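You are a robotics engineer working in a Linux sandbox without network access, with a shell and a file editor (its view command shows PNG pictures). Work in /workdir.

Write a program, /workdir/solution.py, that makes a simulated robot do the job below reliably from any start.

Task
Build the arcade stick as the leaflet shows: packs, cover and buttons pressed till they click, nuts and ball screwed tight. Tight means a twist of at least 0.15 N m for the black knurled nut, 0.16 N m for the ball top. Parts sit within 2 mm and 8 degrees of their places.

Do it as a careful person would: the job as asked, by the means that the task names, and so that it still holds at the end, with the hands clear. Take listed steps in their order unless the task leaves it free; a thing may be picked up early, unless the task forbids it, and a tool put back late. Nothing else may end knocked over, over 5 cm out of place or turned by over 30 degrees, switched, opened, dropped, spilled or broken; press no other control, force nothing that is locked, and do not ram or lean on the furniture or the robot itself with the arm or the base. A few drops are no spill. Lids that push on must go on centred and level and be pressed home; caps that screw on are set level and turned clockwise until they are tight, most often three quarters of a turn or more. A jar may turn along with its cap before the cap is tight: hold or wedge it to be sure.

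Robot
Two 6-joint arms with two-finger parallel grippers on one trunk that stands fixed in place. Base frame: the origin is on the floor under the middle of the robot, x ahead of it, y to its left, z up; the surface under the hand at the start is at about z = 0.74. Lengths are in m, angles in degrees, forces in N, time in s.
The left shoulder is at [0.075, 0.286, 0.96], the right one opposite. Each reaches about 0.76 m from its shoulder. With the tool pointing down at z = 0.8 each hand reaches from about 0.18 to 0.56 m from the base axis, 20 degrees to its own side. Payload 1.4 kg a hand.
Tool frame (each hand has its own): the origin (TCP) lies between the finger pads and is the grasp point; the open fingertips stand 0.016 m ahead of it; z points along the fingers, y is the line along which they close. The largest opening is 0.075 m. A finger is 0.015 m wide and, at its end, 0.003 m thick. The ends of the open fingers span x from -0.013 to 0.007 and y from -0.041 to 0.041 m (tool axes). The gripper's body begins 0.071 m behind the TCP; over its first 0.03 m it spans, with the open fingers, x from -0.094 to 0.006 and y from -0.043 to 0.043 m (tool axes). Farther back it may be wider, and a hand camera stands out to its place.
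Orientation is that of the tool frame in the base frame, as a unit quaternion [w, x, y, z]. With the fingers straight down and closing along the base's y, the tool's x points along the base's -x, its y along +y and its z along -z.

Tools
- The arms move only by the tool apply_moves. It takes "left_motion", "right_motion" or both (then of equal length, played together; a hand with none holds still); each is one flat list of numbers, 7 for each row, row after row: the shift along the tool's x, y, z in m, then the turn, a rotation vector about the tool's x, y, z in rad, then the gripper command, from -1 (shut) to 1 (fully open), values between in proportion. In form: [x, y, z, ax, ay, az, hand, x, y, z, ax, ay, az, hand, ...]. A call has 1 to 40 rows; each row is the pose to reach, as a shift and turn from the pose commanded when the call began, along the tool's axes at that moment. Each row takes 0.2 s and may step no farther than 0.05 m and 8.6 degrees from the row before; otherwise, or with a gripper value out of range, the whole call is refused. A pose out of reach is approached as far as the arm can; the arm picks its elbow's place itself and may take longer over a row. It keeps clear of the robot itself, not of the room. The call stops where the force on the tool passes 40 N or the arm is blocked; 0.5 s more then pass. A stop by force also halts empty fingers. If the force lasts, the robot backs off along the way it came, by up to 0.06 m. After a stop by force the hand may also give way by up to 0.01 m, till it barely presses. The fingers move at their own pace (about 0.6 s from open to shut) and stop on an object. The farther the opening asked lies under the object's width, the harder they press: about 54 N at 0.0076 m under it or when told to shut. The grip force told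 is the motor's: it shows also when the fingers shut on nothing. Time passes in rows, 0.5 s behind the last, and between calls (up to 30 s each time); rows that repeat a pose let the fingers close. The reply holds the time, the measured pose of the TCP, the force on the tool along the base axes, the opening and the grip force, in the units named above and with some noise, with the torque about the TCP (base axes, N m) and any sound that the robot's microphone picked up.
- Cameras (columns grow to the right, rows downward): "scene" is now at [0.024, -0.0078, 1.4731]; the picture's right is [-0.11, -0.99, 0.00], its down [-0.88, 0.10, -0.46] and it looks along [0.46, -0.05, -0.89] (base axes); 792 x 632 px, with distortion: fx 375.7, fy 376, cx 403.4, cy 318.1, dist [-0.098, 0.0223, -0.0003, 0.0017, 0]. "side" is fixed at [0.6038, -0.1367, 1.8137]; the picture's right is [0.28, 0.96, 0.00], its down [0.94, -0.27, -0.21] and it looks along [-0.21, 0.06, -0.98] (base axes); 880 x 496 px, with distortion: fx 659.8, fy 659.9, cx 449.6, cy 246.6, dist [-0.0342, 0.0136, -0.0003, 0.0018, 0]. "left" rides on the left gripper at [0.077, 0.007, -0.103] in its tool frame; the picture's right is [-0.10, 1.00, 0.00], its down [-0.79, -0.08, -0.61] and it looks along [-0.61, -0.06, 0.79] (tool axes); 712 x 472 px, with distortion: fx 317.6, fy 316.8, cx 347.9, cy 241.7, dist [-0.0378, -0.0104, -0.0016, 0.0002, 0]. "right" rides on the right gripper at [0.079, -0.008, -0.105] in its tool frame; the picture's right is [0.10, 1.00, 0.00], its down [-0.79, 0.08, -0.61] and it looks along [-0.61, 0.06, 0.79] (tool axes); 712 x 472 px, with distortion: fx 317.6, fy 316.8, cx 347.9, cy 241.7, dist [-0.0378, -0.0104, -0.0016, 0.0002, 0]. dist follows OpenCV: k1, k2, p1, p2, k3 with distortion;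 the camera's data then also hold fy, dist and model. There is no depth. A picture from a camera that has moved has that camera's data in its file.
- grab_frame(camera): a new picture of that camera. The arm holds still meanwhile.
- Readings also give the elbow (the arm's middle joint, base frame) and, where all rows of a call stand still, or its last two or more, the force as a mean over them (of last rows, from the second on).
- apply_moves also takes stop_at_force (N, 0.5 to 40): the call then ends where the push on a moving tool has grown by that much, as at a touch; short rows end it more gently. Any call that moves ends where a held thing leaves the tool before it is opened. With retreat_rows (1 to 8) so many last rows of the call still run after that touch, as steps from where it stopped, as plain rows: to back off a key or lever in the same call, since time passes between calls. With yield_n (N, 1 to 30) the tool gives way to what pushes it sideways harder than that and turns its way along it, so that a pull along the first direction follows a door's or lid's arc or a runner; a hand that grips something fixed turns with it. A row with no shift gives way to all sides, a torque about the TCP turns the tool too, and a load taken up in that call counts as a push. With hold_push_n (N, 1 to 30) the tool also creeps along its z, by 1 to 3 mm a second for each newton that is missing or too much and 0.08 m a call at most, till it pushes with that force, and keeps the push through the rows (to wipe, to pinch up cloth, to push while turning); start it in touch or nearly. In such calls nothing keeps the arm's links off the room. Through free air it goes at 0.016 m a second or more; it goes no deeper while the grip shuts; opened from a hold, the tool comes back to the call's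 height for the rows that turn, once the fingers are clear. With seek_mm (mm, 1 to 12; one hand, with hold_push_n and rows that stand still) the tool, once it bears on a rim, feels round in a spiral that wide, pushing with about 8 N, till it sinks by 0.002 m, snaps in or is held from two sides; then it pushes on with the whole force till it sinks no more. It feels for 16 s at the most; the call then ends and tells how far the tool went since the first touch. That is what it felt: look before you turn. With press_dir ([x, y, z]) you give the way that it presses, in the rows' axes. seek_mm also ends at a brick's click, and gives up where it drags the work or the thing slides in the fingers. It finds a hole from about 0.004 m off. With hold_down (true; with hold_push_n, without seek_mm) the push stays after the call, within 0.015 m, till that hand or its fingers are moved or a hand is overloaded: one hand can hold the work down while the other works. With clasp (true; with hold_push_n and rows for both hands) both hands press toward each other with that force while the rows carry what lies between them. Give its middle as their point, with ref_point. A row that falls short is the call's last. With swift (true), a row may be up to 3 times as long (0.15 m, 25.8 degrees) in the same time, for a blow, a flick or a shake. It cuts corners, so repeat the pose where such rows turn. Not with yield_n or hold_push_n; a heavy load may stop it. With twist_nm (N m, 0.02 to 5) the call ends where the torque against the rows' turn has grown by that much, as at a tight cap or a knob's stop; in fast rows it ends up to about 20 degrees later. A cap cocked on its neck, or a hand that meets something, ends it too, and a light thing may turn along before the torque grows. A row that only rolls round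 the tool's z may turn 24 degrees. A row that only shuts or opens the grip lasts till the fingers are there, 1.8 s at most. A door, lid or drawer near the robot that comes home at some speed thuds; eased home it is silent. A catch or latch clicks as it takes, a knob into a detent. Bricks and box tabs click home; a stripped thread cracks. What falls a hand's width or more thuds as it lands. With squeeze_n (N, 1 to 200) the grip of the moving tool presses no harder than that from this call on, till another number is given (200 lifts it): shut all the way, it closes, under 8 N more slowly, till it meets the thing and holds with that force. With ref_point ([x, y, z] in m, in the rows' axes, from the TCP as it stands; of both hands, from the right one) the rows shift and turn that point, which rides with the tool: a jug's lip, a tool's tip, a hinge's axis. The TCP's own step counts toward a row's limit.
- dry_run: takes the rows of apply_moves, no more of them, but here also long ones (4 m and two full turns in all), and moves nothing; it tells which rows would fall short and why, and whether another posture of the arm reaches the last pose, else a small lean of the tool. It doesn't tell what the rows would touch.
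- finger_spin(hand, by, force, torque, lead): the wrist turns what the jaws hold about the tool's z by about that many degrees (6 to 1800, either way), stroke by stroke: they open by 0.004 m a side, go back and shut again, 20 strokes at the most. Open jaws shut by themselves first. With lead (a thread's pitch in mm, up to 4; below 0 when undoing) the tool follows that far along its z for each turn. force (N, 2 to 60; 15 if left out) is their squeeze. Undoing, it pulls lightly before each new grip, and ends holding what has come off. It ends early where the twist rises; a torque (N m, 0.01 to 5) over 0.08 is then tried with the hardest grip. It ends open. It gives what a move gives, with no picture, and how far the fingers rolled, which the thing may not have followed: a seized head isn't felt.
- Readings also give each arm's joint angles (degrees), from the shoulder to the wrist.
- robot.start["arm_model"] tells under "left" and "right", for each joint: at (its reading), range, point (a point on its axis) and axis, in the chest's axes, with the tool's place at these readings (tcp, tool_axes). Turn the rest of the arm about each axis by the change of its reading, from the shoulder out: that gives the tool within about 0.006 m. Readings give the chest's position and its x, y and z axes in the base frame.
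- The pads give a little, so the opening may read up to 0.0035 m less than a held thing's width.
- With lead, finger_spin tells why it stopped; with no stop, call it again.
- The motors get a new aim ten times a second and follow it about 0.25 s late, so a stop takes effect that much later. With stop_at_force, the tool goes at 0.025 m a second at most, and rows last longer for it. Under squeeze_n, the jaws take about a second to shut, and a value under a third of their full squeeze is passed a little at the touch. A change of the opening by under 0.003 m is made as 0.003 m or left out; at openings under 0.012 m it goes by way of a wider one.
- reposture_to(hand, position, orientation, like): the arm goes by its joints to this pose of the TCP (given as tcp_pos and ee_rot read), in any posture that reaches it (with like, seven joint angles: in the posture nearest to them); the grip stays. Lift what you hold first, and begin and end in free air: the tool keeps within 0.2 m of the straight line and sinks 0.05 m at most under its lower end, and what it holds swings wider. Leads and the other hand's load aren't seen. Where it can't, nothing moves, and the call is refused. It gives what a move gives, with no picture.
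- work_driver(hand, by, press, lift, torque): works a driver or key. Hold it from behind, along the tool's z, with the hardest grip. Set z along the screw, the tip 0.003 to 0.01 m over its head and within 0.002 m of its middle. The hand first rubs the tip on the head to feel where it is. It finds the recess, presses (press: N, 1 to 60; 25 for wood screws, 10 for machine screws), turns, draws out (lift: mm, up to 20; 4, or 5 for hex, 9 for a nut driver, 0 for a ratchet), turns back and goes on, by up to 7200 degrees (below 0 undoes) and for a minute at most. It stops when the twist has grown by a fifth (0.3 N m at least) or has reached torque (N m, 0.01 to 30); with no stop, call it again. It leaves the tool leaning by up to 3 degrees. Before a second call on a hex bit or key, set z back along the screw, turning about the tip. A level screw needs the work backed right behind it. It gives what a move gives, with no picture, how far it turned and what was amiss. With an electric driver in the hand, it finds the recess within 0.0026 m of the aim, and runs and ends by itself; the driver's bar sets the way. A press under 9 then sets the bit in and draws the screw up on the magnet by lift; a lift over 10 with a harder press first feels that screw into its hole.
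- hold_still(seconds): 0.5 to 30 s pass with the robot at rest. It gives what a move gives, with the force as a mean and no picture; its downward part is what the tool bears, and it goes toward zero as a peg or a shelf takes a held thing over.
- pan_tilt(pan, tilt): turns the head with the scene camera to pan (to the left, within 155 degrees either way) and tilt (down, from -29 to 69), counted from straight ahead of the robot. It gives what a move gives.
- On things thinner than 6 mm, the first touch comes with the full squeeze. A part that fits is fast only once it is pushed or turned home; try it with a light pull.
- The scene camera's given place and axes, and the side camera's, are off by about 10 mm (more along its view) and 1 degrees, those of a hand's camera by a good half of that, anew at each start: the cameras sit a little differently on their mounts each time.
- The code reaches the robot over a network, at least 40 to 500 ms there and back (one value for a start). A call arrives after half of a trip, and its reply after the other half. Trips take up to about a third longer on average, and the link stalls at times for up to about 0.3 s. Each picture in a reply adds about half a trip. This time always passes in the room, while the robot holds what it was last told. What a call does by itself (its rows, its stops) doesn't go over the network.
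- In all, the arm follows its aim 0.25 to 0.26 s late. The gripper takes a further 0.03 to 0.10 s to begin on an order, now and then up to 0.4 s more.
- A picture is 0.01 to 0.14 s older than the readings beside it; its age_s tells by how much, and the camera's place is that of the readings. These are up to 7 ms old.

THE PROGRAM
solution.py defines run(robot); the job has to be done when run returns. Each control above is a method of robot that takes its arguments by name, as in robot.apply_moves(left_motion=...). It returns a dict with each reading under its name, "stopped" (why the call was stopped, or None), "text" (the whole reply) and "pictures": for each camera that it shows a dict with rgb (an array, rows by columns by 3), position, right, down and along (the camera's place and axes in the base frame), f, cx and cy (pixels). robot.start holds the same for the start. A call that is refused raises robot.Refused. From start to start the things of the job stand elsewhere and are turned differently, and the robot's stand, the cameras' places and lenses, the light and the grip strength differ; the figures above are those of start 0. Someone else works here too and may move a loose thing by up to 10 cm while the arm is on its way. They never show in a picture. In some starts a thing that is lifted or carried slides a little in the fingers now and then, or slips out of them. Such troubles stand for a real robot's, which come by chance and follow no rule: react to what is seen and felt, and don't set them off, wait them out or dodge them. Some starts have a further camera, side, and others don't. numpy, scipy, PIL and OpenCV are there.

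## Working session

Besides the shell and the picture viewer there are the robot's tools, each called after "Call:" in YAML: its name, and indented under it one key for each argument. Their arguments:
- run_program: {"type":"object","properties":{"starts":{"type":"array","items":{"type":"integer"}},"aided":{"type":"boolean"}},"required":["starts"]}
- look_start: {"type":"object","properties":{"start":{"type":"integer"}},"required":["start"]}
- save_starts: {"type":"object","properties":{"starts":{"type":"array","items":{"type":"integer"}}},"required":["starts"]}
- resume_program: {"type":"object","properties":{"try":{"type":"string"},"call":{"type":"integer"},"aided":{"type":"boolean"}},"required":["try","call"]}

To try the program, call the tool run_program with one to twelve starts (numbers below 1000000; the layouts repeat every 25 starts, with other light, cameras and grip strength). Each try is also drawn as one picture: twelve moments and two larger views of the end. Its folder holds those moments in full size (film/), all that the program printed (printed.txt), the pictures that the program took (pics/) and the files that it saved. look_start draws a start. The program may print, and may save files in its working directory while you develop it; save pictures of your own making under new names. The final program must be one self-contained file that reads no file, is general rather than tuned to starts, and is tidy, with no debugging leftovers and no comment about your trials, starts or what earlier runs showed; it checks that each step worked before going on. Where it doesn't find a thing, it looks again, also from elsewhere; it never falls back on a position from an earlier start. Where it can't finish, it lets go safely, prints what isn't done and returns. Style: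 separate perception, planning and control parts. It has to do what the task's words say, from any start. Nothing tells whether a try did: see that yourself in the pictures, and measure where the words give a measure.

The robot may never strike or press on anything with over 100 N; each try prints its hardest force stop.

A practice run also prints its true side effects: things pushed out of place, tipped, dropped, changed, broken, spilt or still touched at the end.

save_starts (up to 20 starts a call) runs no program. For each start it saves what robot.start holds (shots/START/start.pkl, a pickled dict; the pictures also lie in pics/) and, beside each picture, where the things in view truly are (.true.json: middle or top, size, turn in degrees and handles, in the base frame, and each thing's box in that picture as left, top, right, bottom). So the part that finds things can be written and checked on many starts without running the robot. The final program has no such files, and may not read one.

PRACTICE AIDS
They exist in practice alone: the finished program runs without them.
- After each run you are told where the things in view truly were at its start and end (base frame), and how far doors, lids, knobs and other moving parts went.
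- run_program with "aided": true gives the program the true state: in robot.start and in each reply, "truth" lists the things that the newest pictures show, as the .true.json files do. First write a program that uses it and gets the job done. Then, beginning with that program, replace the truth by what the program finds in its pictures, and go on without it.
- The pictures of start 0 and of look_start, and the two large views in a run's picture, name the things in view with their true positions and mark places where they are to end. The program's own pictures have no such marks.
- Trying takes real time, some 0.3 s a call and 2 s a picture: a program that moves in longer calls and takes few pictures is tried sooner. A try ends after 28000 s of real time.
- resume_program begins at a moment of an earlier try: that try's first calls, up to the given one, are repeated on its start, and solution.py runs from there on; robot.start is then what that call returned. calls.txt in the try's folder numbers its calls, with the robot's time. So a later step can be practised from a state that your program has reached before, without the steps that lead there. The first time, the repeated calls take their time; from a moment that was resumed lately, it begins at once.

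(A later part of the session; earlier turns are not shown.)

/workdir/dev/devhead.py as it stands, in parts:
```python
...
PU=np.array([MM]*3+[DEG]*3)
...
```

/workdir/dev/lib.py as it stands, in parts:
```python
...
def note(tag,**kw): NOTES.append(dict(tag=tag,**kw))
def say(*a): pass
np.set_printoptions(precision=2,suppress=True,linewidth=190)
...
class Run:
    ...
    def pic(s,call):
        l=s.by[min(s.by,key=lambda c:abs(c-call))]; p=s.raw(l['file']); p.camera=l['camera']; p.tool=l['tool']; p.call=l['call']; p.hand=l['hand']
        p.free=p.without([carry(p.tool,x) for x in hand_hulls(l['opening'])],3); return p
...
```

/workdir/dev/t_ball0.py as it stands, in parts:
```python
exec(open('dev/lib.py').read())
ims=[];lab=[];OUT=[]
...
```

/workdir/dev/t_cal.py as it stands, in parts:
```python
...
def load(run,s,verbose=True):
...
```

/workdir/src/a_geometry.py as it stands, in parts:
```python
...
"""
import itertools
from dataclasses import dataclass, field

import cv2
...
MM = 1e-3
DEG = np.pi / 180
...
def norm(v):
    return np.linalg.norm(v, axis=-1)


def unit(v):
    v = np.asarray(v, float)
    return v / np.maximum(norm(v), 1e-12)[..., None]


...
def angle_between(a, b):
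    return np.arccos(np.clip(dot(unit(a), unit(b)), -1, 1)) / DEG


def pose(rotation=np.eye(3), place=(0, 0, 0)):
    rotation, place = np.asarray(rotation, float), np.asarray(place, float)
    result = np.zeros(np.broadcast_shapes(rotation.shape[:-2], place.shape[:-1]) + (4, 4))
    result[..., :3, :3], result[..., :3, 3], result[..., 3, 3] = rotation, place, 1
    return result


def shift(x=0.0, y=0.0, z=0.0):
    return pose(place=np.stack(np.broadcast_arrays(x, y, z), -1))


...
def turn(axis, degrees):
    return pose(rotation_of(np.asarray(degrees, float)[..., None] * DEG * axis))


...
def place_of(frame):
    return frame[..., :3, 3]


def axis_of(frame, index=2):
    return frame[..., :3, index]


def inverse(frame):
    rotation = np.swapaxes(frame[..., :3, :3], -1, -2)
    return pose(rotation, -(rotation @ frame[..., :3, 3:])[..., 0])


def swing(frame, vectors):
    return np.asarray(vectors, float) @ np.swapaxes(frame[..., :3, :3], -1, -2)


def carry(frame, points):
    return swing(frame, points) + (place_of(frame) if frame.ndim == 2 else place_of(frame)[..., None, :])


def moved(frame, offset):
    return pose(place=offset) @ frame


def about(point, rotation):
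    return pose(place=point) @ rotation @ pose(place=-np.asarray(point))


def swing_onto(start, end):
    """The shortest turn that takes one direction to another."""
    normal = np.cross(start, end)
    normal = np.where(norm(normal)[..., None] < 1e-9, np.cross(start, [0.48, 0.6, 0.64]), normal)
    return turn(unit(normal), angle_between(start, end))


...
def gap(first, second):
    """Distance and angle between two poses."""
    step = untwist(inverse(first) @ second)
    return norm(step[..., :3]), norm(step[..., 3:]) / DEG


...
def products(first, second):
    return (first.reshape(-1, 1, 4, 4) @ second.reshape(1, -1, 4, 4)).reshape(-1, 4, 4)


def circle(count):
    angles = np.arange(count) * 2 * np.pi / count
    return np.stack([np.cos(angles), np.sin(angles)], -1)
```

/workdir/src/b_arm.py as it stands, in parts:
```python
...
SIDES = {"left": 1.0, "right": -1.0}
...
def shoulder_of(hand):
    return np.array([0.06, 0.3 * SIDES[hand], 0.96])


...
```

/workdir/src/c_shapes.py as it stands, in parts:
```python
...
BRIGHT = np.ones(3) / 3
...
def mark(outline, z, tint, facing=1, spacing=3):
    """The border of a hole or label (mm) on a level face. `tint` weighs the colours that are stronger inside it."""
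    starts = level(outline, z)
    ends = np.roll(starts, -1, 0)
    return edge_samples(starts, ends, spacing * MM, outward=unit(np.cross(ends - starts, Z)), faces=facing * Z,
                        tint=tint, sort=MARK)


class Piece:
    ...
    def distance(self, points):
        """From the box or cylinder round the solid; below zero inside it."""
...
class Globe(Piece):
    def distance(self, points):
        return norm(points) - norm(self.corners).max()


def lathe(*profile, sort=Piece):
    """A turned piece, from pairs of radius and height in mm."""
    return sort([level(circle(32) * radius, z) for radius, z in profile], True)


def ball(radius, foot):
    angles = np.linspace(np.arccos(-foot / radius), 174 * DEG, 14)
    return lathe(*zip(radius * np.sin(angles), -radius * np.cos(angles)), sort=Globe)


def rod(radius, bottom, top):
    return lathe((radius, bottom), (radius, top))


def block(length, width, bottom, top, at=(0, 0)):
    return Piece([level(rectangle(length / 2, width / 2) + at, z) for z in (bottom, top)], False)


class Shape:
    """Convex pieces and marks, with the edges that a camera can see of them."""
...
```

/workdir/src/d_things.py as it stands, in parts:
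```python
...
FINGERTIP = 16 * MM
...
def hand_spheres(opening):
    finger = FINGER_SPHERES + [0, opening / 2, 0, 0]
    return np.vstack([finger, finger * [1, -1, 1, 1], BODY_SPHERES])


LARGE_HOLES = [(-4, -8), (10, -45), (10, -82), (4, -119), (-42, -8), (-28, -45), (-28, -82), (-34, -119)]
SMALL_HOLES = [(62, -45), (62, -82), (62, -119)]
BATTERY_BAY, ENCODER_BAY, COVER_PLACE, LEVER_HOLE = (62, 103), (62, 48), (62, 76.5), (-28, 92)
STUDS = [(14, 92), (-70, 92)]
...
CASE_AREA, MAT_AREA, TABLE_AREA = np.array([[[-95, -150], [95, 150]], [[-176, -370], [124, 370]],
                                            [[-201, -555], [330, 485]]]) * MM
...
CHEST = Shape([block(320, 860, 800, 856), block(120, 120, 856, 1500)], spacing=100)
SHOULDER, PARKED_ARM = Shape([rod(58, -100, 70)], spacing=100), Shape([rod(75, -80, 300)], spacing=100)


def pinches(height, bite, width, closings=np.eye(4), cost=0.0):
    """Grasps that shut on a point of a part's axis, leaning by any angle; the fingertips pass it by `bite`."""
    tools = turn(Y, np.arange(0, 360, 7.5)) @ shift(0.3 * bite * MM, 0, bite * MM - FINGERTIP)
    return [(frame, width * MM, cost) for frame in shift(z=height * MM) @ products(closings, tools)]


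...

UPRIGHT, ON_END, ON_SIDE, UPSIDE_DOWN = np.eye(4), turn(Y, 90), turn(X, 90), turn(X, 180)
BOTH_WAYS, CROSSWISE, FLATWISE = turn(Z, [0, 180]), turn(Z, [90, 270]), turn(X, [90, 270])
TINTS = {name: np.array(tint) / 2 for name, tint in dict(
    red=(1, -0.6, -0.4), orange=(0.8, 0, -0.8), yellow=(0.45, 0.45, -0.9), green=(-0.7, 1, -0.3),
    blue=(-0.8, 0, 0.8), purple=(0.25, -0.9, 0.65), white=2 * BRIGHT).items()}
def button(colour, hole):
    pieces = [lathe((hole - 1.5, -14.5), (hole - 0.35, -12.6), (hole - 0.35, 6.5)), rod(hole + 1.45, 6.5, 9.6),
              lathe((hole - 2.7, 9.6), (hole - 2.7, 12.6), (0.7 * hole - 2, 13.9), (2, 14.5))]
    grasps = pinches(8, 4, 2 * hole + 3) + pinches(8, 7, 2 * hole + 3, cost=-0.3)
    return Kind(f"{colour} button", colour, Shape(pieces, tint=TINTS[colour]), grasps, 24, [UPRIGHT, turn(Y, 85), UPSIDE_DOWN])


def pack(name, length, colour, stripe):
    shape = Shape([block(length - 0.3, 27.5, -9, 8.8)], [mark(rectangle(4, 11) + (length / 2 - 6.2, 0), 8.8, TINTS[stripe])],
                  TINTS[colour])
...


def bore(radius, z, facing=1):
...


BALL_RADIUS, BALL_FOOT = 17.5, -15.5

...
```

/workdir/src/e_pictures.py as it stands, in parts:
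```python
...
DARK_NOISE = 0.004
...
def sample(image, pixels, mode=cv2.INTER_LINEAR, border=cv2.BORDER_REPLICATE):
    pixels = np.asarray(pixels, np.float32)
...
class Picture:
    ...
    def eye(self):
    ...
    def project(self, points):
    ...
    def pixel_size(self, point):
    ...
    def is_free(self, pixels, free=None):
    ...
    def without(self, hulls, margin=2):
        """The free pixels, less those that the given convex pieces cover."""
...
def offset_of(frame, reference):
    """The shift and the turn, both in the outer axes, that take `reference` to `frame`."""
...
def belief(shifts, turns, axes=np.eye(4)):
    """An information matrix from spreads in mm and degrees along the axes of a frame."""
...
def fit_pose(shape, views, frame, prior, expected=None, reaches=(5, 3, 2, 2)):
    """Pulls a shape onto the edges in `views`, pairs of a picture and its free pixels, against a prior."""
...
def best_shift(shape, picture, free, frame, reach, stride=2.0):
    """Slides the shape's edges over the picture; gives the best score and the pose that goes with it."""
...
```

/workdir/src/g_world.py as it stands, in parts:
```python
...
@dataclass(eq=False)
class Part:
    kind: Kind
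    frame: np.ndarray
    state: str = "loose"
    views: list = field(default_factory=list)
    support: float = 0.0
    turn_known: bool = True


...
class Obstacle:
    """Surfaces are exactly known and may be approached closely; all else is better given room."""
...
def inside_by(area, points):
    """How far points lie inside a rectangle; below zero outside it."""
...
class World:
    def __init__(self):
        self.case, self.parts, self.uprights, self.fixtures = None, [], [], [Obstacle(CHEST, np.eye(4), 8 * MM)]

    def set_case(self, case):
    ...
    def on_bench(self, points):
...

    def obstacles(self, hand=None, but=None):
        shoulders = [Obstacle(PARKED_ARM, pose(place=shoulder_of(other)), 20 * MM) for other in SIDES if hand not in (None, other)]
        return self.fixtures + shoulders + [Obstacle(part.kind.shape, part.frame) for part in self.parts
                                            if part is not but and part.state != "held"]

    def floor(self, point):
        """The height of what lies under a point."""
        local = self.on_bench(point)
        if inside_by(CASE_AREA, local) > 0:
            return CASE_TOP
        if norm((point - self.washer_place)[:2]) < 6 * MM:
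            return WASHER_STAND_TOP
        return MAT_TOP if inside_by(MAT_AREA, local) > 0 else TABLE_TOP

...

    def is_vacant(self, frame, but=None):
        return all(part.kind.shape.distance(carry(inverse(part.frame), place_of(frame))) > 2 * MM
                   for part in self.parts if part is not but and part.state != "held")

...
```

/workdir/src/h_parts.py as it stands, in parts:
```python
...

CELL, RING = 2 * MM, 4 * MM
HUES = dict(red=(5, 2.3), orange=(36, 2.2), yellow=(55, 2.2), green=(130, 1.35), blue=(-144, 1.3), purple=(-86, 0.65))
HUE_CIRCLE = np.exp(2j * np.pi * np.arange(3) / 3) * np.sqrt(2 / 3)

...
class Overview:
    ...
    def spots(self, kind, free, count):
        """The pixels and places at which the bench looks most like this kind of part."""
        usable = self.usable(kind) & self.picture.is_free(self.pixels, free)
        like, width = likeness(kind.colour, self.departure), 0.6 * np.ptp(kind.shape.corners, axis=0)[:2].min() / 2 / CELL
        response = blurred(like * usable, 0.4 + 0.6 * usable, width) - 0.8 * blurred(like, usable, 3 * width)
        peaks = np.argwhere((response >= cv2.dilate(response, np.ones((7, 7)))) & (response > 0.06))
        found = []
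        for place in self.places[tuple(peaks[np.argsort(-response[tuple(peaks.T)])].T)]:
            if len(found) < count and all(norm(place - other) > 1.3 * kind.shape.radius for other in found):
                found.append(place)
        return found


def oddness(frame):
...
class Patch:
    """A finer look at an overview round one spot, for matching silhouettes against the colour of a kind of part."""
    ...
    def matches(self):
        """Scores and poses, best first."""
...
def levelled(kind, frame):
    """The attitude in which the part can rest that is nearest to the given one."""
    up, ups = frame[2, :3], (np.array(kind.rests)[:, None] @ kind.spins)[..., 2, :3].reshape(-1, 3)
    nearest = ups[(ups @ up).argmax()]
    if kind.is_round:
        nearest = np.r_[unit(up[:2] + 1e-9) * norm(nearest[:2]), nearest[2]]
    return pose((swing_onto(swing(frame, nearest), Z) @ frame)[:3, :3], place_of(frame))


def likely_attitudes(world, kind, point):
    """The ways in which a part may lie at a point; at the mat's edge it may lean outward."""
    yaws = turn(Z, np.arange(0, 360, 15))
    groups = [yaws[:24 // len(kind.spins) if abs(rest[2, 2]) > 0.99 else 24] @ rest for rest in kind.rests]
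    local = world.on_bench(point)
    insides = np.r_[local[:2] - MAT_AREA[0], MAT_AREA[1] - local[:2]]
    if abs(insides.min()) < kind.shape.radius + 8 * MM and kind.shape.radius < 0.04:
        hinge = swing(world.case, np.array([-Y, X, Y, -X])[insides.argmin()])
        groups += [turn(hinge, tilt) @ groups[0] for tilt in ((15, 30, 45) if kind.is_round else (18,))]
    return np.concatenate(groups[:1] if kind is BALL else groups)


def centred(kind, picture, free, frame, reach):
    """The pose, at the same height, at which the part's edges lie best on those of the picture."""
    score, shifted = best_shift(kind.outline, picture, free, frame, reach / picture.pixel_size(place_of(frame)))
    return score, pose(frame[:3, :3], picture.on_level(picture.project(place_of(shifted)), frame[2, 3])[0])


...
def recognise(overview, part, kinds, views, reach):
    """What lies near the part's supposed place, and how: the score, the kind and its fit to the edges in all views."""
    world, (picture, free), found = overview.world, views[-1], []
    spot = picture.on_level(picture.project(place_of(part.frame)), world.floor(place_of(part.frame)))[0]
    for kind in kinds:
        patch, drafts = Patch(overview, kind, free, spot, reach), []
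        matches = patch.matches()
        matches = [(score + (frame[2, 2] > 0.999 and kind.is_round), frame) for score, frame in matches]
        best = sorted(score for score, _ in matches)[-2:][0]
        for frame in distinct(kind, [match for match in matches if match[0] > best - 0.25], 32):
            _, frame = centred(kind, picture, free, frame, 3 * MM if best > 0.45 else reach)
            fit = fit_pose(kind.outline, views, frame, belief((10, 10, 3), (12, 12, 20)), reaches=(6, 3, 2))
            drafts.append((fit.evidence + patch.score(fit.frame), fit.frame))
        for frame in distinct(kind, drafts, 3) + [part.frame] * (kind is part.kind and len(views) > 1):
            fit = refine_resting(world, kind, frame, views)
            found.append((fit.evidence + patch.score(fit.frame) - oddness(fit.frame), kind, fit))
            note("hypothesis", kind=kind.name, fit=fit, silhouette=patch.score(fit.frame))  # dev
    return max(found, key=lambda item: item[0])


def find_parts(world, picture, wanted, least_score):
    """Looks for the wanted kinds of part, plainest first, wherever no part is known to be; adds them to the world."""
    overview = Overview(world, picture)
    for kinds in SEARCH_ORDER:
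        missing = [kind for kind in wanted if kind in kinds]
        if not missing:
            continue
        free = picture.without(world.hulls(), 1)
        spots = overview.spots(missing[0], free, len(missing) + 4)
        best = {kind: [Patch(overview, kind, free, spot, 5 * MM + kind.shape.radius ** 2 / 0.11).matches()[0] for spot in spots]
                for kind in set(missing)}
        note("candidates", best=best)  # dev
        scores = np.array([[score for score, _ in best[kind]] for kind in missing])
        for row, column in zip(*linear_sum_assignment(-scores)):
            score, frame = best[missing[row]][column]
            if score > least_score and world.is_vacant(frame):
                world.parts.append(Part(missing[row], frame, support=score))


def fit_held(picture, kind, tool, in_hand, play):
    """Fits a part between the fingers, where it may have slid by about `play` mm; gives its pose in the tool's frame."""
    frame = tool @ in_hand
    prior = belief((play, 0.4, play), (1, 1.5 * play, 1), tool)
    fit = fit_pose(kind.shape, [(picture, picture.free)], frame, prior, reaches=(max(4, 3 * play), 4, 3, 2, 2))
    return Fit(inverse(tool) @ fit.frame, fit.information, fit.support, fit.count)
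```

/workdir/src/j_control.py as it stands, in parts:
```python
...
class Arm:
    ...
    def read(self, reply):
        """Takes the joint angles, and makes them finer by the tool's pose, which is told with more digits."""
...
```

```bash
cd /workdir && cp -r src /tmp/src_old && python3 - <<'E'
import re
def sub(f,a,b,n=1):
    s=open(f).read(); assert s.count(a)>=1,(f,a); open(f,'w').write(s.replace(a,b) if n==0 else s.replace(a,b,n))
A='src/a_geometry.py'
sub(A,'import itertools\n','import itertools\nfrom collections import Counter\n')
sub(A,'''    return np.stack([np.cos(angles), np.sin(angles)], -1)
''','''    return np.stack([np.cos(angles), np.sin(angles)], -1)


def spread_directions(count):
    """Directions that cover a sphere evenly, from straight down to straight up."""
    heights, angles = np.linspace(-1, 1, count), np.arange(count) * np.pi * (3 - np.sqrt(5))
    return np.c_[np.sqrt(1 - heights ** 2)[:, None] * np.c_[np.cos(angles), np.sin(angles)], heights]
''')
D='src/d_things.py'
sub(D,'''SHOULDER, PARKED_ARM = Shape([rod(58, -100, 70)], spacing=100), Shape([rod(75, -80, 300)], spacing=100)
''','''SHOULDER, PARKED_ARM = Shape([rod(58, -100, 70)], spacing=100), Shape([rod(75, -80, 300)], spacing=100)
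WHOLE_HAND = Shape([block(205, 125, -320, -60, (4, 0)), block(85, 95, -60, 16, (-32, 0))], spacing=100)
''')
s=open(D).read(); i=s.index('def pinches'); j=s.index('UPRIGHT, ON_END')
s=s[:i]+'''def pinch(bite, leans):
    """Poses of the tool whose fingertips pass the origin by `bite` mm, turned from pointing up by `leans`."""
    return turn(Y, leans) @ shift(0.3 * bite * MM, 0, bite * MM - FINGERTIP)


def pinches(height, bite, width, closings=np.eye(4), cost=0.0):
    """Grasps that shut on a point of a part's axis, leaning by any angle."""
    frames = shift(z=height * MM) @ products(closings, pinch(bite, np.arange(0, 360, 7.5)))
    return [(frame, width * MM, cost) for frame in frames]


class Kind:
    """A sort of part: its shape, how it may be grasped, the spins that leave it as it was, and how it can rest."""

    def __init__(self, name, colour, shape, grasps, spins, rests, label=None, flips=np.eye(4)):
        self.name, self.colour, self.label, self.shape, self.rests = name, colour, label, shape, rests
        self.period, self.is_round = 360 / spins, spins > 2
        self.spins = products(flips, turn(Z, np.arange(spins) * self.period))
        frames, widths, costs = map(np.array, zip(*grasps))
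        free = np.ones(len(frames), bool)
        for width in np.unique(widths):
            spheres, chosen = hand_spheres(width + 2 * MM), widths == width
            free[chosen] = (shape.distance(carry(frames[chosen], spheres[:, :3])) - spheres[:, 3]).min(1) > 0
        self.grasps, self.widths, self.costs = frames[free], widths[free], costs[free]

    def turn_between(self, first, second):
        return gap(first @ self.spins, second)[1].min()


'''+s[j:]
i=s.index('BALL_RADIUS, BALL_FOOT')
s=s[:i]+'''BALL_RADIUS = 17.5
BATTERY = pack("battery pack", 48, "blue", "red")
ENCODER = pack("encoder", 42, "purple", "white")
COVER = Kind("bay cover", "black", Shape([block(120.6, 41.8, -7, 6.9)], spacing=4),
             [grasp for x in (0, -22, 22, -44, 44) for grasp in pinches(2, 4, 42, shift(x * MM), (x / 40) ** 2)], 2, [UPRIGHT])
LEVER = Kind("lever unit", "grey",
             Shape([block(40, 40, -34.5, -8), block(104, 54, -8, -6), rod(4.55, -6, 25.3), rod(2.6, 25.3, 34.3)],
                   [mark(circle(12) * 3 + (x, 0), -6, -BRIGHT) for x in (-42, 42)], spacing=4),
             pinches(15, 9, 9, turn(Z, np.arange(0, 180, 15))), 2, [UPRIGHT])
NUT = Kind("knurled nut", "black",
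           Shape([rod(6, -7, -3), lathe((10.2, -3), (10.9, -2), (10.9, 6), (10.2, 7))], [bore(2.5, 7), bore(2.5, -7, -1)]),
           pinches(2, 5, 22) + pinches(2, 3, 22, cost=0.5), 24, [UPRIGHT, ON_END, turn(Y, 42), UPSIDE_DOWN])
SLEEVE = Kind("shaft sleeve", "white", Shape([rod(6.85, -14.5, 14.5)], [bore(4.8, 14.5), bore(4.8, -14.5, -1)], BRIGHT),
              pinches(5, 7, 14) + pinches(0, 4, 14, cost=0.5), 24, [UPRIGHT, ON_END], flips=turn(X, [0, 180]))
WASHER = Kind("dust washer", "black", Shape([rod(19, -1, 1)], [mark(circle(16) * 7.5, 1, 0 * BRIGHT)]),
              pinches(0, 3.5, 38) + pinches(0, -0.3, 38, cost=3), 24, [UPRIGHT])
BALL = Kind("ball top", "red", Shape([ball(BALL_RADIUS, -17.1)], tint=TINTS["red"]),
            pinches(0, 8, 35) + pinches(0, 8, 35, turn(X, [-40, -20, 20, 40]), 0.7), 24, [UPRIGHT, ON_END])
BUTTONS = {colour: button(colour, 15) for colour in ("red", "yellow", "green", "blue")}
BUTTONS.update({colour: button(colour, 12) for colour in ("white", "orange")})
SEARCH_ORDER = [(BALL, BUTTONS["red"]), (BATTERY, BUTTONS["blue"]), (ENCODER,), (BUTTONS["green"],), (BUTTONS["yellow"],),
                (BUTTONS["orange"],), (COVER,), (BUTTONS["white"],), (LEVER,), (NUT, WASHER), (SLEEVE,)]
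LOOKALIKES = [(BALL, BUTTONS["red"]), (BATTERY, BUTTONS["blue"]), (NUT, WASHER), (SLEEVE, BUTTONS["white"])]


@dataclass
class Snap:
    """A part that is pushed home till it clicks: while it is held, or afterwards with the fingertips."""
    force: float
    while_held: bool = False


@dataclass
class Thread:
    """A part that is screwed on by about `length` degrees.

    The fingers take it at `height` on its axis with `bite` (mm). Under `squeeze` they slip a good way above the twist
    that makes it tight, and far below one that would strip it.
    """
    length: float
    tight: float
    height: float
    bite: float
    width: float
    squeeze: float


class Step:
    """One part's place on the case, and heights above that place in mm: coming down, the part meets its counterpart at
    `entry`; the hand aims as low as `lowest`, and lets go at `let_go`. It may arrive tipped up by one of `tilts`."""

    def __init__(self, kind, at, z, entry, lowest, let_go, fastening=None, yaw=0, tilts=(0,)):
        self.kind, self.fastening, self.tilts = kind, fastening, tilts
        self.seat = shift(at[0] * MM, at[1] * MM, z * MM) @ turn(Z, yaw)
        self.entry, self.lowest, self.let_go = entry * MM, lowest * MM, let_go * MM

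    def arrivals(self):
        """The poses in which the part may be let go, tipped about its near lower edge."""
        hinge = carry(self.seat, self.kind.shape.corners).min(0)
        return shift(z=self.let_go) @ about(hinge, turn(Y, np.negative(self.tilts))) @ self.seat


LEAFLET_STEPS = [
    Step(BATTERY, BATTERY_BAY, 1, 8, 2, 0, Snap(12, while_held=True), yaw=90),
    Step(ENCODER, ENCODER_BAY, 1, 8, 2, 0, Snap(12, while_held=True), yaw=90),
    Step(COVER, COVER_PLACE, 7, 10, -2, 1, Snap(26), yaw=90, tilts=(0, 5, 10, 15)),
    Step(LEVER, LEVER_HOLE, 8, 27, -3, 0),
    *[Step(NUT, at, 10, 9, 2, 5, Thread(2200, 0.15, 2, 4, 22, 200)) for at in STUDS],
    Step(SLEEVE, LEVER_HOLE, 17, 40, 10, 10),
    Step(WASHER, LEVER_HOLE, 4, 29, 7, 7),
    Step(BALL, LEVER_HOLE, 51, 9, 2, 6, Thread(2200, 0.16, 2, 9, 35, 15)),
    *[Step(BUTTONS[colour], at, -6.5, 21, 10, 10, Snap(14)) for colour, at in zip(
        "white orange white red yellow green blue green blue red yellow".split(), SMALL_HOLES + LARGE_HOLES)]]


'''
open(D,'w').write(s)

G='src/g_world.py'
sub(G,'''    support: float = 0.0
    turn_known: bool = True
''','''    support: float = 0.0
    unseen: np.ndarray = field(default_factory=lambda: spread_directions(500))
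''')
sub(G,'''class Part:
''','''class Part:
    """A part is loose, held or mounted. `views` are the close views of it where it lies; `unseen` are the directions
    in which a ball's bore may yet be."""
''')
sub(G,'''        self.case, self.parts, self.uprights, self.fixtures = None, [], [], [Obstacle(CHEST, np.eye(4), 8 * MM)]
''','''        self.case, self.washer_place, self.parts, self.uprights, self.fixtures = None, None, [], [], []
        self.blanks, self.raised_hands = [], {}
''')
s=open(G).read(); i=s.index('    def obstacles'); j=s.index('    def floor')
s=s[:i]+'''    def obstacles(self, hand=None, but=None):
        found = [Obstacle(part.kind.shape, part.frame) for part in self.parts if part is not but and part.state != "held"]
        for other in SIDES:
            if hand not in (None, other):
                found.append(Obstacle(PARKED_ARM, pose(place=shoulder_of(other)), 20 * MM))
                if other in self.raised_hands:
                    found.append(Obstacle(WHOLE_HAND, self.raised_hands[other], 12 * MM))
        return self.fixtures + found

'''+s[j:]
i=s.index('    def is_vacant')
s=s[:i]+'''    def at_mat_edge(self, kind, point):
        return abs(inside_by(MAT_AREA, self.on_bench(point))) < kind.shape.radius + 8 * MM

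    def loose_parts(self):
        return [part for part in self.parts if part.state == "loose"]

    def parts_at(self, point):
        return [part for part in self.parts
                if part.state != "held" and part.kind.shape.distance(carry(inverse(part.frame), point)) < 2 * MM]

    def is_blank(self, kind, point):
        """Whether a close look has shown that no such part is there."""
        return any(other is kind and norm(place - point) < 0.015 for other, place in self.blanks)

    def lacking(self, parts):
        """The kinds that the leaflet calls for beyond the given parts."""
        return list((Counter(step.kind for step in LEAFLET_STEPS) - Counter(part.kind for part in parts)).elements())

    def lookalikes(self, kind):
        unmounted = self.lacking(part for part in self.parts if part.state == "mounted")
        return [kind] + [other for group in LOOKALIKES if kind in group for other in group
                         if other is not kind and other in unmounted]

    def hulls(self, but=None, unchecked=True):
        """The corners of each convex piece of the parts."""
        return [carry(part.frame, piece.corners) for part in self.parts for piece in part.kind.shape.pieces
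                if part is not but and (unchecked or part.views or part.state != "loose")]


'''
open(G,'w').write(s)

H='src/h_parts.py'
sub(H,'kind.outline','kind.shape',0)
sub(H,'(np.array(kind.rests)[:, None] @ kind.spins)','(np.array(kind.rests)[:, None] @ kind.spins)')
sub(H,'''    groups = [yaws[:24 // len(kind.spins) if abs(rest[2, 2]) > 0.99 else 24] @ rest for rest in kind.rests]
    local = world.on_bench(point)
    insides = np.r_[local[:2] - MAT_AREA[0], MAT_AREA[1] - local[:2]]
    if abs(insides.min()) < kind.shape.radius + 8 * MM and kind.shape.radius < 0.04:
''','''    groups = [yaws[:round(kind.period / 15) if abs(rest[2, 2]) > 0.99 else 24] @ rest for rest in kind.rests]
    if world.at_mat_edge(kind, point) and kind.shape.radius < 0.04:
        local = world.on_bench(point)
        insides = np.r_[local[:2] - MAT_AREA[0], MAT_AREA[1] - local[:2]]
''')
sub(H,'''    """What lies near the part's supposed place, and how: the score, the kind and its fit to the edges in all views."""''',
 '''    """What lies near the part's supposed place: how plainly the newest view shows it, its kind, and its pose."""''')
sub(H,'''            found.append((fit.evidence + patch.score(fit.frame) - oddness(fit.frame), kind, fit))
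            note("hypothesis", kind=kind.name, fit=fit, silhouette=patch.score(fit.frame))  # dev
    return max(found, key=lambda item: item[0])
''','''            silhouette = patch.score(fit.frame)
            found.append((fit.evidence + silhouette - oddness(fit.frame), silhouette, kind, fit.frame))
    _, silhouette, kind, frame = max(found, key=lambda item: item[0])
    return silhouette + fit_pose(kind.shape, views[-1:], frame, belief(1, 1), reaches=(3, 2)).evidence, kind, frame


def identify(overview, part):
    """Brings a loose part up to date from a close view; tells whether it is there."""
    world, picture = overview.world, overview.picture
    views = part.views[-2:] + [(picture, picture.without(world.hulls(but=part, unchecked=False)))]
    kinds, reach = ([part.kind], 8 * MM) if part.views else (world.lookalikes(part.kind), 20 * MM)
    score, kind, frame = recognise(overview, part, kinds, views, reach)
    say("identify", part.kind.name, "->", kind.name, "views", len(views), "score %.2f" % score, "tilt %.0f" % angle_between(axis_of(frame), Z), "slant %.0f" % angle_between(picture.eye - place_of(frame), Z), offset_of(frame, part.frame)[:3] / MM, place_of(frame) / MM)  # dev
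    note("fit", number=picture.number, kind=kind.name, frame=frame, score=score, views=len(views), before=part.frame, was=part.kind.name)  # dev
    if score < (STILL_THERE if part.views else PLAINLY_THERE):
        if not part.views:
            return False
        part.views = []
        return identify(overview, part)
    if kind is BALL and part.kind is BALL:
        frame = pose(part.frame[:3, :3], place_of(frame))
    part.kind, part.frame, part.views, part.support = kind, frame, views, score
    for other in world.parts_at(place_of(frame)):
        if other.state == "loose" and not other.views:
            world.parts.remove(other)
    if kind is BALL:
        find_bore(part, *views[-1], 2 * MM)
    return True
''')
sub(H,'CELL, RING = 2 * MM, 4 * MM\n','CELL, RING = 2 * MM, 4 * MM\nPLAINLY_THERE, STILL_THERE = 0.85, 0.65\n')
s=open(H).read(); i=s.index('        spots = overview.spots(')
s=s[:i]+'''        spots = overview.spots(missing[0], free, len(missing) + 4)
        best = {kind: [Patch(overview, kind, free, spot, 5 * MM + kind.shape.radius ** 2 / 0.11).matches()[0] for spot in spots]
                for kind in set(missing)}
        note("candidates", best={kind.name: value for kind, value in best.items()})  # dev
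        scores = np.array([[-1 if world.is_blank(kind, place_of(frame)) else score for score, frame in best[kind]]
                           for kind in missing])
        for row, column in zip(*linear_sum_assignment(-scores)):
            frame = best[missing[row]][column][1]
            if scores[row, column] > least_score and not world.parts_at(place_of(frame)):
                world.parts.append(Part(missing[row], frame, support=scores[row, column]))


def find_bore(part, picture, free, reach):
    """Turns the ball's frame to where its bore shows, or else to where it may yet be; tells whether it shows."""
    _, frame = best_shift(BALL.shape, picture, free, part.frame, reach / picture.pixel_size(place_of(part.frame)))
    frame = fit_pose(BALL.shape, [(picture, free)], frame, belief(5, 0.01)).frame
    directions = spread_directions(4000)
    first = unit(np.cross(directions, [0.48, 0.6, 0.64]))
    rings = directions[:, None] + np.multiply.outer([0.1, 0.28], circle(8) @ np.stack([first, np.cross(directions, first)], 1))
    pixels = picture.project(carry(frame, BALL_RADIUS * MM * unit(rings)))
    inside, outside = np.log(sample(picture.light, pixels) + DARK_NOISE)
    shown = angle_between(swing(frame, directions), picture.eye - place_of(frame)) < 60
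    shown &= picture.is_free(pixels[1], free).all(-1) & (np.median(outside[..., 0] - outside[..., 1], -1) > 0.8)
    darkness = shown * (np.quantile(outside[..., 0], 0.25, axis=-1) - inside[..., 0].mean(-1))
    seen, bore_at = darkness.max() > 0.45, -Z
    if seen:
        bore_at = unit(np.maximum(darkness - 0.6 * darkness.max(), 0) @ directions)
        part.unseen = directions[angle_between(directions, bore_at) < 10]
    else:
        for candidates in (part.unseen, spread_directions(500)):
            part.unseen = candidates[~shown[(candidates @ directions.T).argmax(1)]]
            if len(part.unseen) > 5:
                break
        if shown[0]:
            crowds = (part.unseen @ part.unseen.T > np.cos(25 * DEG)).sum(1)
            bore_at = part.unseen[(crowds * (3 - part.unseen[:, 2])).argmax()]
    rotation = swing_onto(-Z, bore_at)
    say("bore", seen, "%.2f" % darkness.max(), "shown", shown.sum(), "turned %.0f" % angle_between(-Z, bore_at), "tilt %.0f" % angle_between(swing(part.frame, bore_at), -Z), offset_of(frame, part.frame)[:3] / MM)  # dev
    note("bore", number=picture.number, frame=frame @ rotation, seen=seen, darkness=darkness.max())  # dev
    part.frame, part.unseen = part.frame @ rotation, part.unseen @ rotation[:3, :3]
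    return seen


def fit_held(picture, kind, in_hand):
    """The pose in the tool's frame of a part between the fingers, where it may have slid or swung a little."""
    tool, found = picture.tool, []
    prior = belief((2, 0.4, 2), (1, 0.01 if kind is BALL else 3, 1), tool)
    for slide, swung in [(0, 0), (5, 0), *itertools.product((0, 4), () if kind is BALL else (-20, -10, 10, 20))]:
        frame = tool @ shift(z=slide * MM) @ about(0.7 * FINGERTIP * Z, turn(Y, swung)) @ in_hand
        fit = fit_pose(kind.shape, [(picture, picture.free)], frame, prior, reaches=(6, 4, 3, 2, 2))
        found.append((fit.evidence - 0.08 * bool(slide or swung), fit))
    evidence, fit = max(found, key=lambda item: item[0])
    say("held", kind.name, "evidence %.2f (%.2f)" % (evidence, found[0][0]), "support %.2f" % fit.support, fit.count, offset_of(inverse(tool) @ fit.frame, in_hand) / PU)  # dev
    note("held", number=picture.number, kind=kind.name, frame=fit.frame, before=tool @ in_hand, evidence=evidence)  # dev
    return inverse(tool) @ fit.frame


def height_on_seat(world, picture, part):
    """How far a mounted part shows above its seat; NaN if it doesn't show there."""
    free = picture.without([hull for other in world.parts if other.kind is BALL and other is not part and other.state == "mounted"
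                            for hull in [carry(other.frame, BALL.shape.corners)]])
    fits = [fit_pose(part.kind.shape, [(picture, free)], moved(part.frame, lift * Z), belief((0.7, 0.7, 3), 1.5))
            for lift in (0, 5 * MM)]
    fit = max(fits, key=lambda fit: fit.evidence)
    say("seated", part.kind.name, "evidence %.2f" % fit.evidence, "support %.2f" % fit.support, fit.count, offset_of(fit.frame, part.frame) / PU)  # dev
    note("seated", number=picture.number, kind=part.kind.name, frame=fit.frame, before=part.frame, evidence=fit.evidence)  # dev
    return offset_of(fit.frame, part.frame)[2] if fit.evidence > 0.3 else np.nan


'''
s=s.replace('''    free = picture.without([hull for other in world.parts if other.kind is BALL and other is not part and other.state == "mounted"
                            for hull in [carry(other.frame, BALL.shape.corners)]])
    fits = [fit_pose(part.kind.shape, [(picture, free)],''','''    fits = [fit_pose(part.kind.shape, [(picture, picture.free)],''').replace('def height_on_seat(world, picture, part)','def height_on_seat(picture, part)')
open(H,'w').write(s)
sub('dev/lib.py','def say(*a): pass','PU=np.array([MM]*3+[DEG]*3); LOUD=[0]\ndef say(*a):\n    if LOUD[0]: print(*a)')
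sub('dev/lib.py',"p.call=l['call'];","p.call=p.number=l['call'];")
E
cat > dev/t_ball.py <<'E'
exec(open('dev/lib.py').read()); LOUD[0]=1
for d,tilt,fr,calls in pickle.load(open('dev/balls.pkl','rb')):
    r=Run(d); part=Part(BALL,pose(place=place_of(fr))); print(d[-3:],tilt)
    for c in calls: p=r.pic(c); t0=time.time(); find_bore(part,p,p.free,.002)
print(time.time()-t0)
E
python3 dev/t_ball.py | paste - - - | cut -c1-200
```

```text
325 155	bore True 1.99 shown 998 turned 157 tilt 157 [-0.21 -0.07  0.47]	bore True 1.98 shown 1002 turned 7 tilt 159 [ 0.8  -2.24 -1.54]
327 33	bore False -0.00 shown 1000 turned 0 tilt 0 [ 0.5   0.06 -1.78]	bore False 0.04 shown 999 turned 0 tilt 0 [-0.35  1.36 -1.14]
328 0	bore False 0.11 shown 1000 turned 0 tilt 0 [ 0.13  0.03 -0.97]	bore False 0.05 shown 999 turned 0 tilt 0 [-0.01 -0.63 -0.57]
329 0	bore False -0.00 shown 998 turned 0 tilt 0 [-1.    1.03 -1.04]	bore False -0.00 shown 999 turned 0 tilt 0 [ 2.55  1.99 -2.34]
330 78	bore False 0.02 shown 1001 turned 0 tilt 0 [-0.5  -1.19  1.51]	bore True 1.43 shown 998 turned 85 tilt 85 [-1.15  0.77  1.57]
331 0	bore False 0.01 shown 1003 turned 0 tilt 0 [-0.06 -0.03 -0.02]	bore False 0.06 shown 1004 turned 0 tilt 0 [ 0.72 -0.71 -0.87]
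332 33	bore False -0.00 shown 1000 turned 0 tilt 0 [-0.08 -0.1   0.46]	bore False 0.09 shown 1000 turned 0 tilt 0 [-0.09  1.3   0.94]
333 0	bore False -0.00 shown 1002 turned 0 tilt 0 [-0.63  0.46 -3.63]	bore False 0.07 shown 1000 turned 0 tilt 0 [ 0.63  0.5  -0.64]
334 180	bore True 1.48 shown 999 turned 180 tilt 180 [0.07 0.15 1.19]	bore True 2.61 shown 1000 turned 3 tilt 176 [-1.03  0.34  0.82]
336 0	bore False 0.08 shown 1001 turned 0 tilt 0 [ 0.04 -0.01  0.02]	bore False 0.02 shown 1006 turned 0 tilt 0 [ 3.92  2.68 -3.29]
337 0	bore False -0.00 shown 1000 turned 0 tilt 0 [-0.11 -0.08 -0.69]	bore False 0.12 shown 1002 turned 0 tilt 0 [0.12 0.38 0.38]
338 0	bore False -0.00 shown 998 turned 0 tilt 0 [-0.29 -0.   -2.21]	bore False -0.00 shown 996 turned 0 tilt 0 [ 0.67  2.12 -1.63]
339 0	bore False -0.00 shown 999 turned 0 tilt 0 [-0.13 -0.03 -0.43]	bore False 0.06 shown 1002 turned 0 tilt 0 [0.1  0.36 0.26]
340 155	bore True 1.79 shown 1000 turned 157 tilt 157 [-0.05 -0.06 -0.23]	bore True 2.56 shown 1002 turned 3 tilt 156 [ 0.28  0.06 -0.12]
341 0	bore False -0.00 shown 1002 turned 0 tilt 0 [ 0.22 -0.   -0.75]	bore False 0.08 shown 1001 turned 0 tilt 0 [-0.    0.06  0.08]
342 0	bore False -0.00 shown 1001 turned 0 tilt 0 [-0.32 -0.16  1.94]	bore False 0.10 shown 993 turned 0 tilt 0 [-0.86  2.08  1.54]
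343 0	bore False -0.00 shown 1001 turned 0 tilt 0 [-0.4   0.26 -1.41]	bore False 0.06 shown 1000 turned 0 tilt 0 [ 0.28  0.29 -0.23]
344 0	bore False -0.00 shown 1001 turned 0 tilt 0 [-0.08 -0.09 -0.73]	bore False 0.14 shown 1000 turned 0 tilt 0 [ 0.49 -0.04 -0.25]
345 0	bore False -0.00 shown 1002 turned 0 tilt 0 [-0.31  0.03  0.31]	bore False 0.04 shown 1001 turned 0 tilt 0 [ 0.13 -0.07 -0.07]
346 0	bore False -0.00 shown 1000 turned 0 tilt 0 [ 0.49  1.44 -0.56]	bore False -0.00 shown 1000 turned 0 tilt 0 [-0.32 -0.08  0.29]
347 0	bore False -0.00 shown 1001 turned 0 tilt 0 [ 0.32 -0.38 -1.53]	bore False 0.01 shown 1000 turned 0 tilt 0 [-0.13  0.04  0.11]
349 0	bore False -0.00 shown 1001 turned 0 tilt 0 [ 0.17  0.45 -0.29]	bore False 0.09 shown 999 turned 0 tilt 0 [-0.54 -0.07  0.47]
0.017070293426513672		
```

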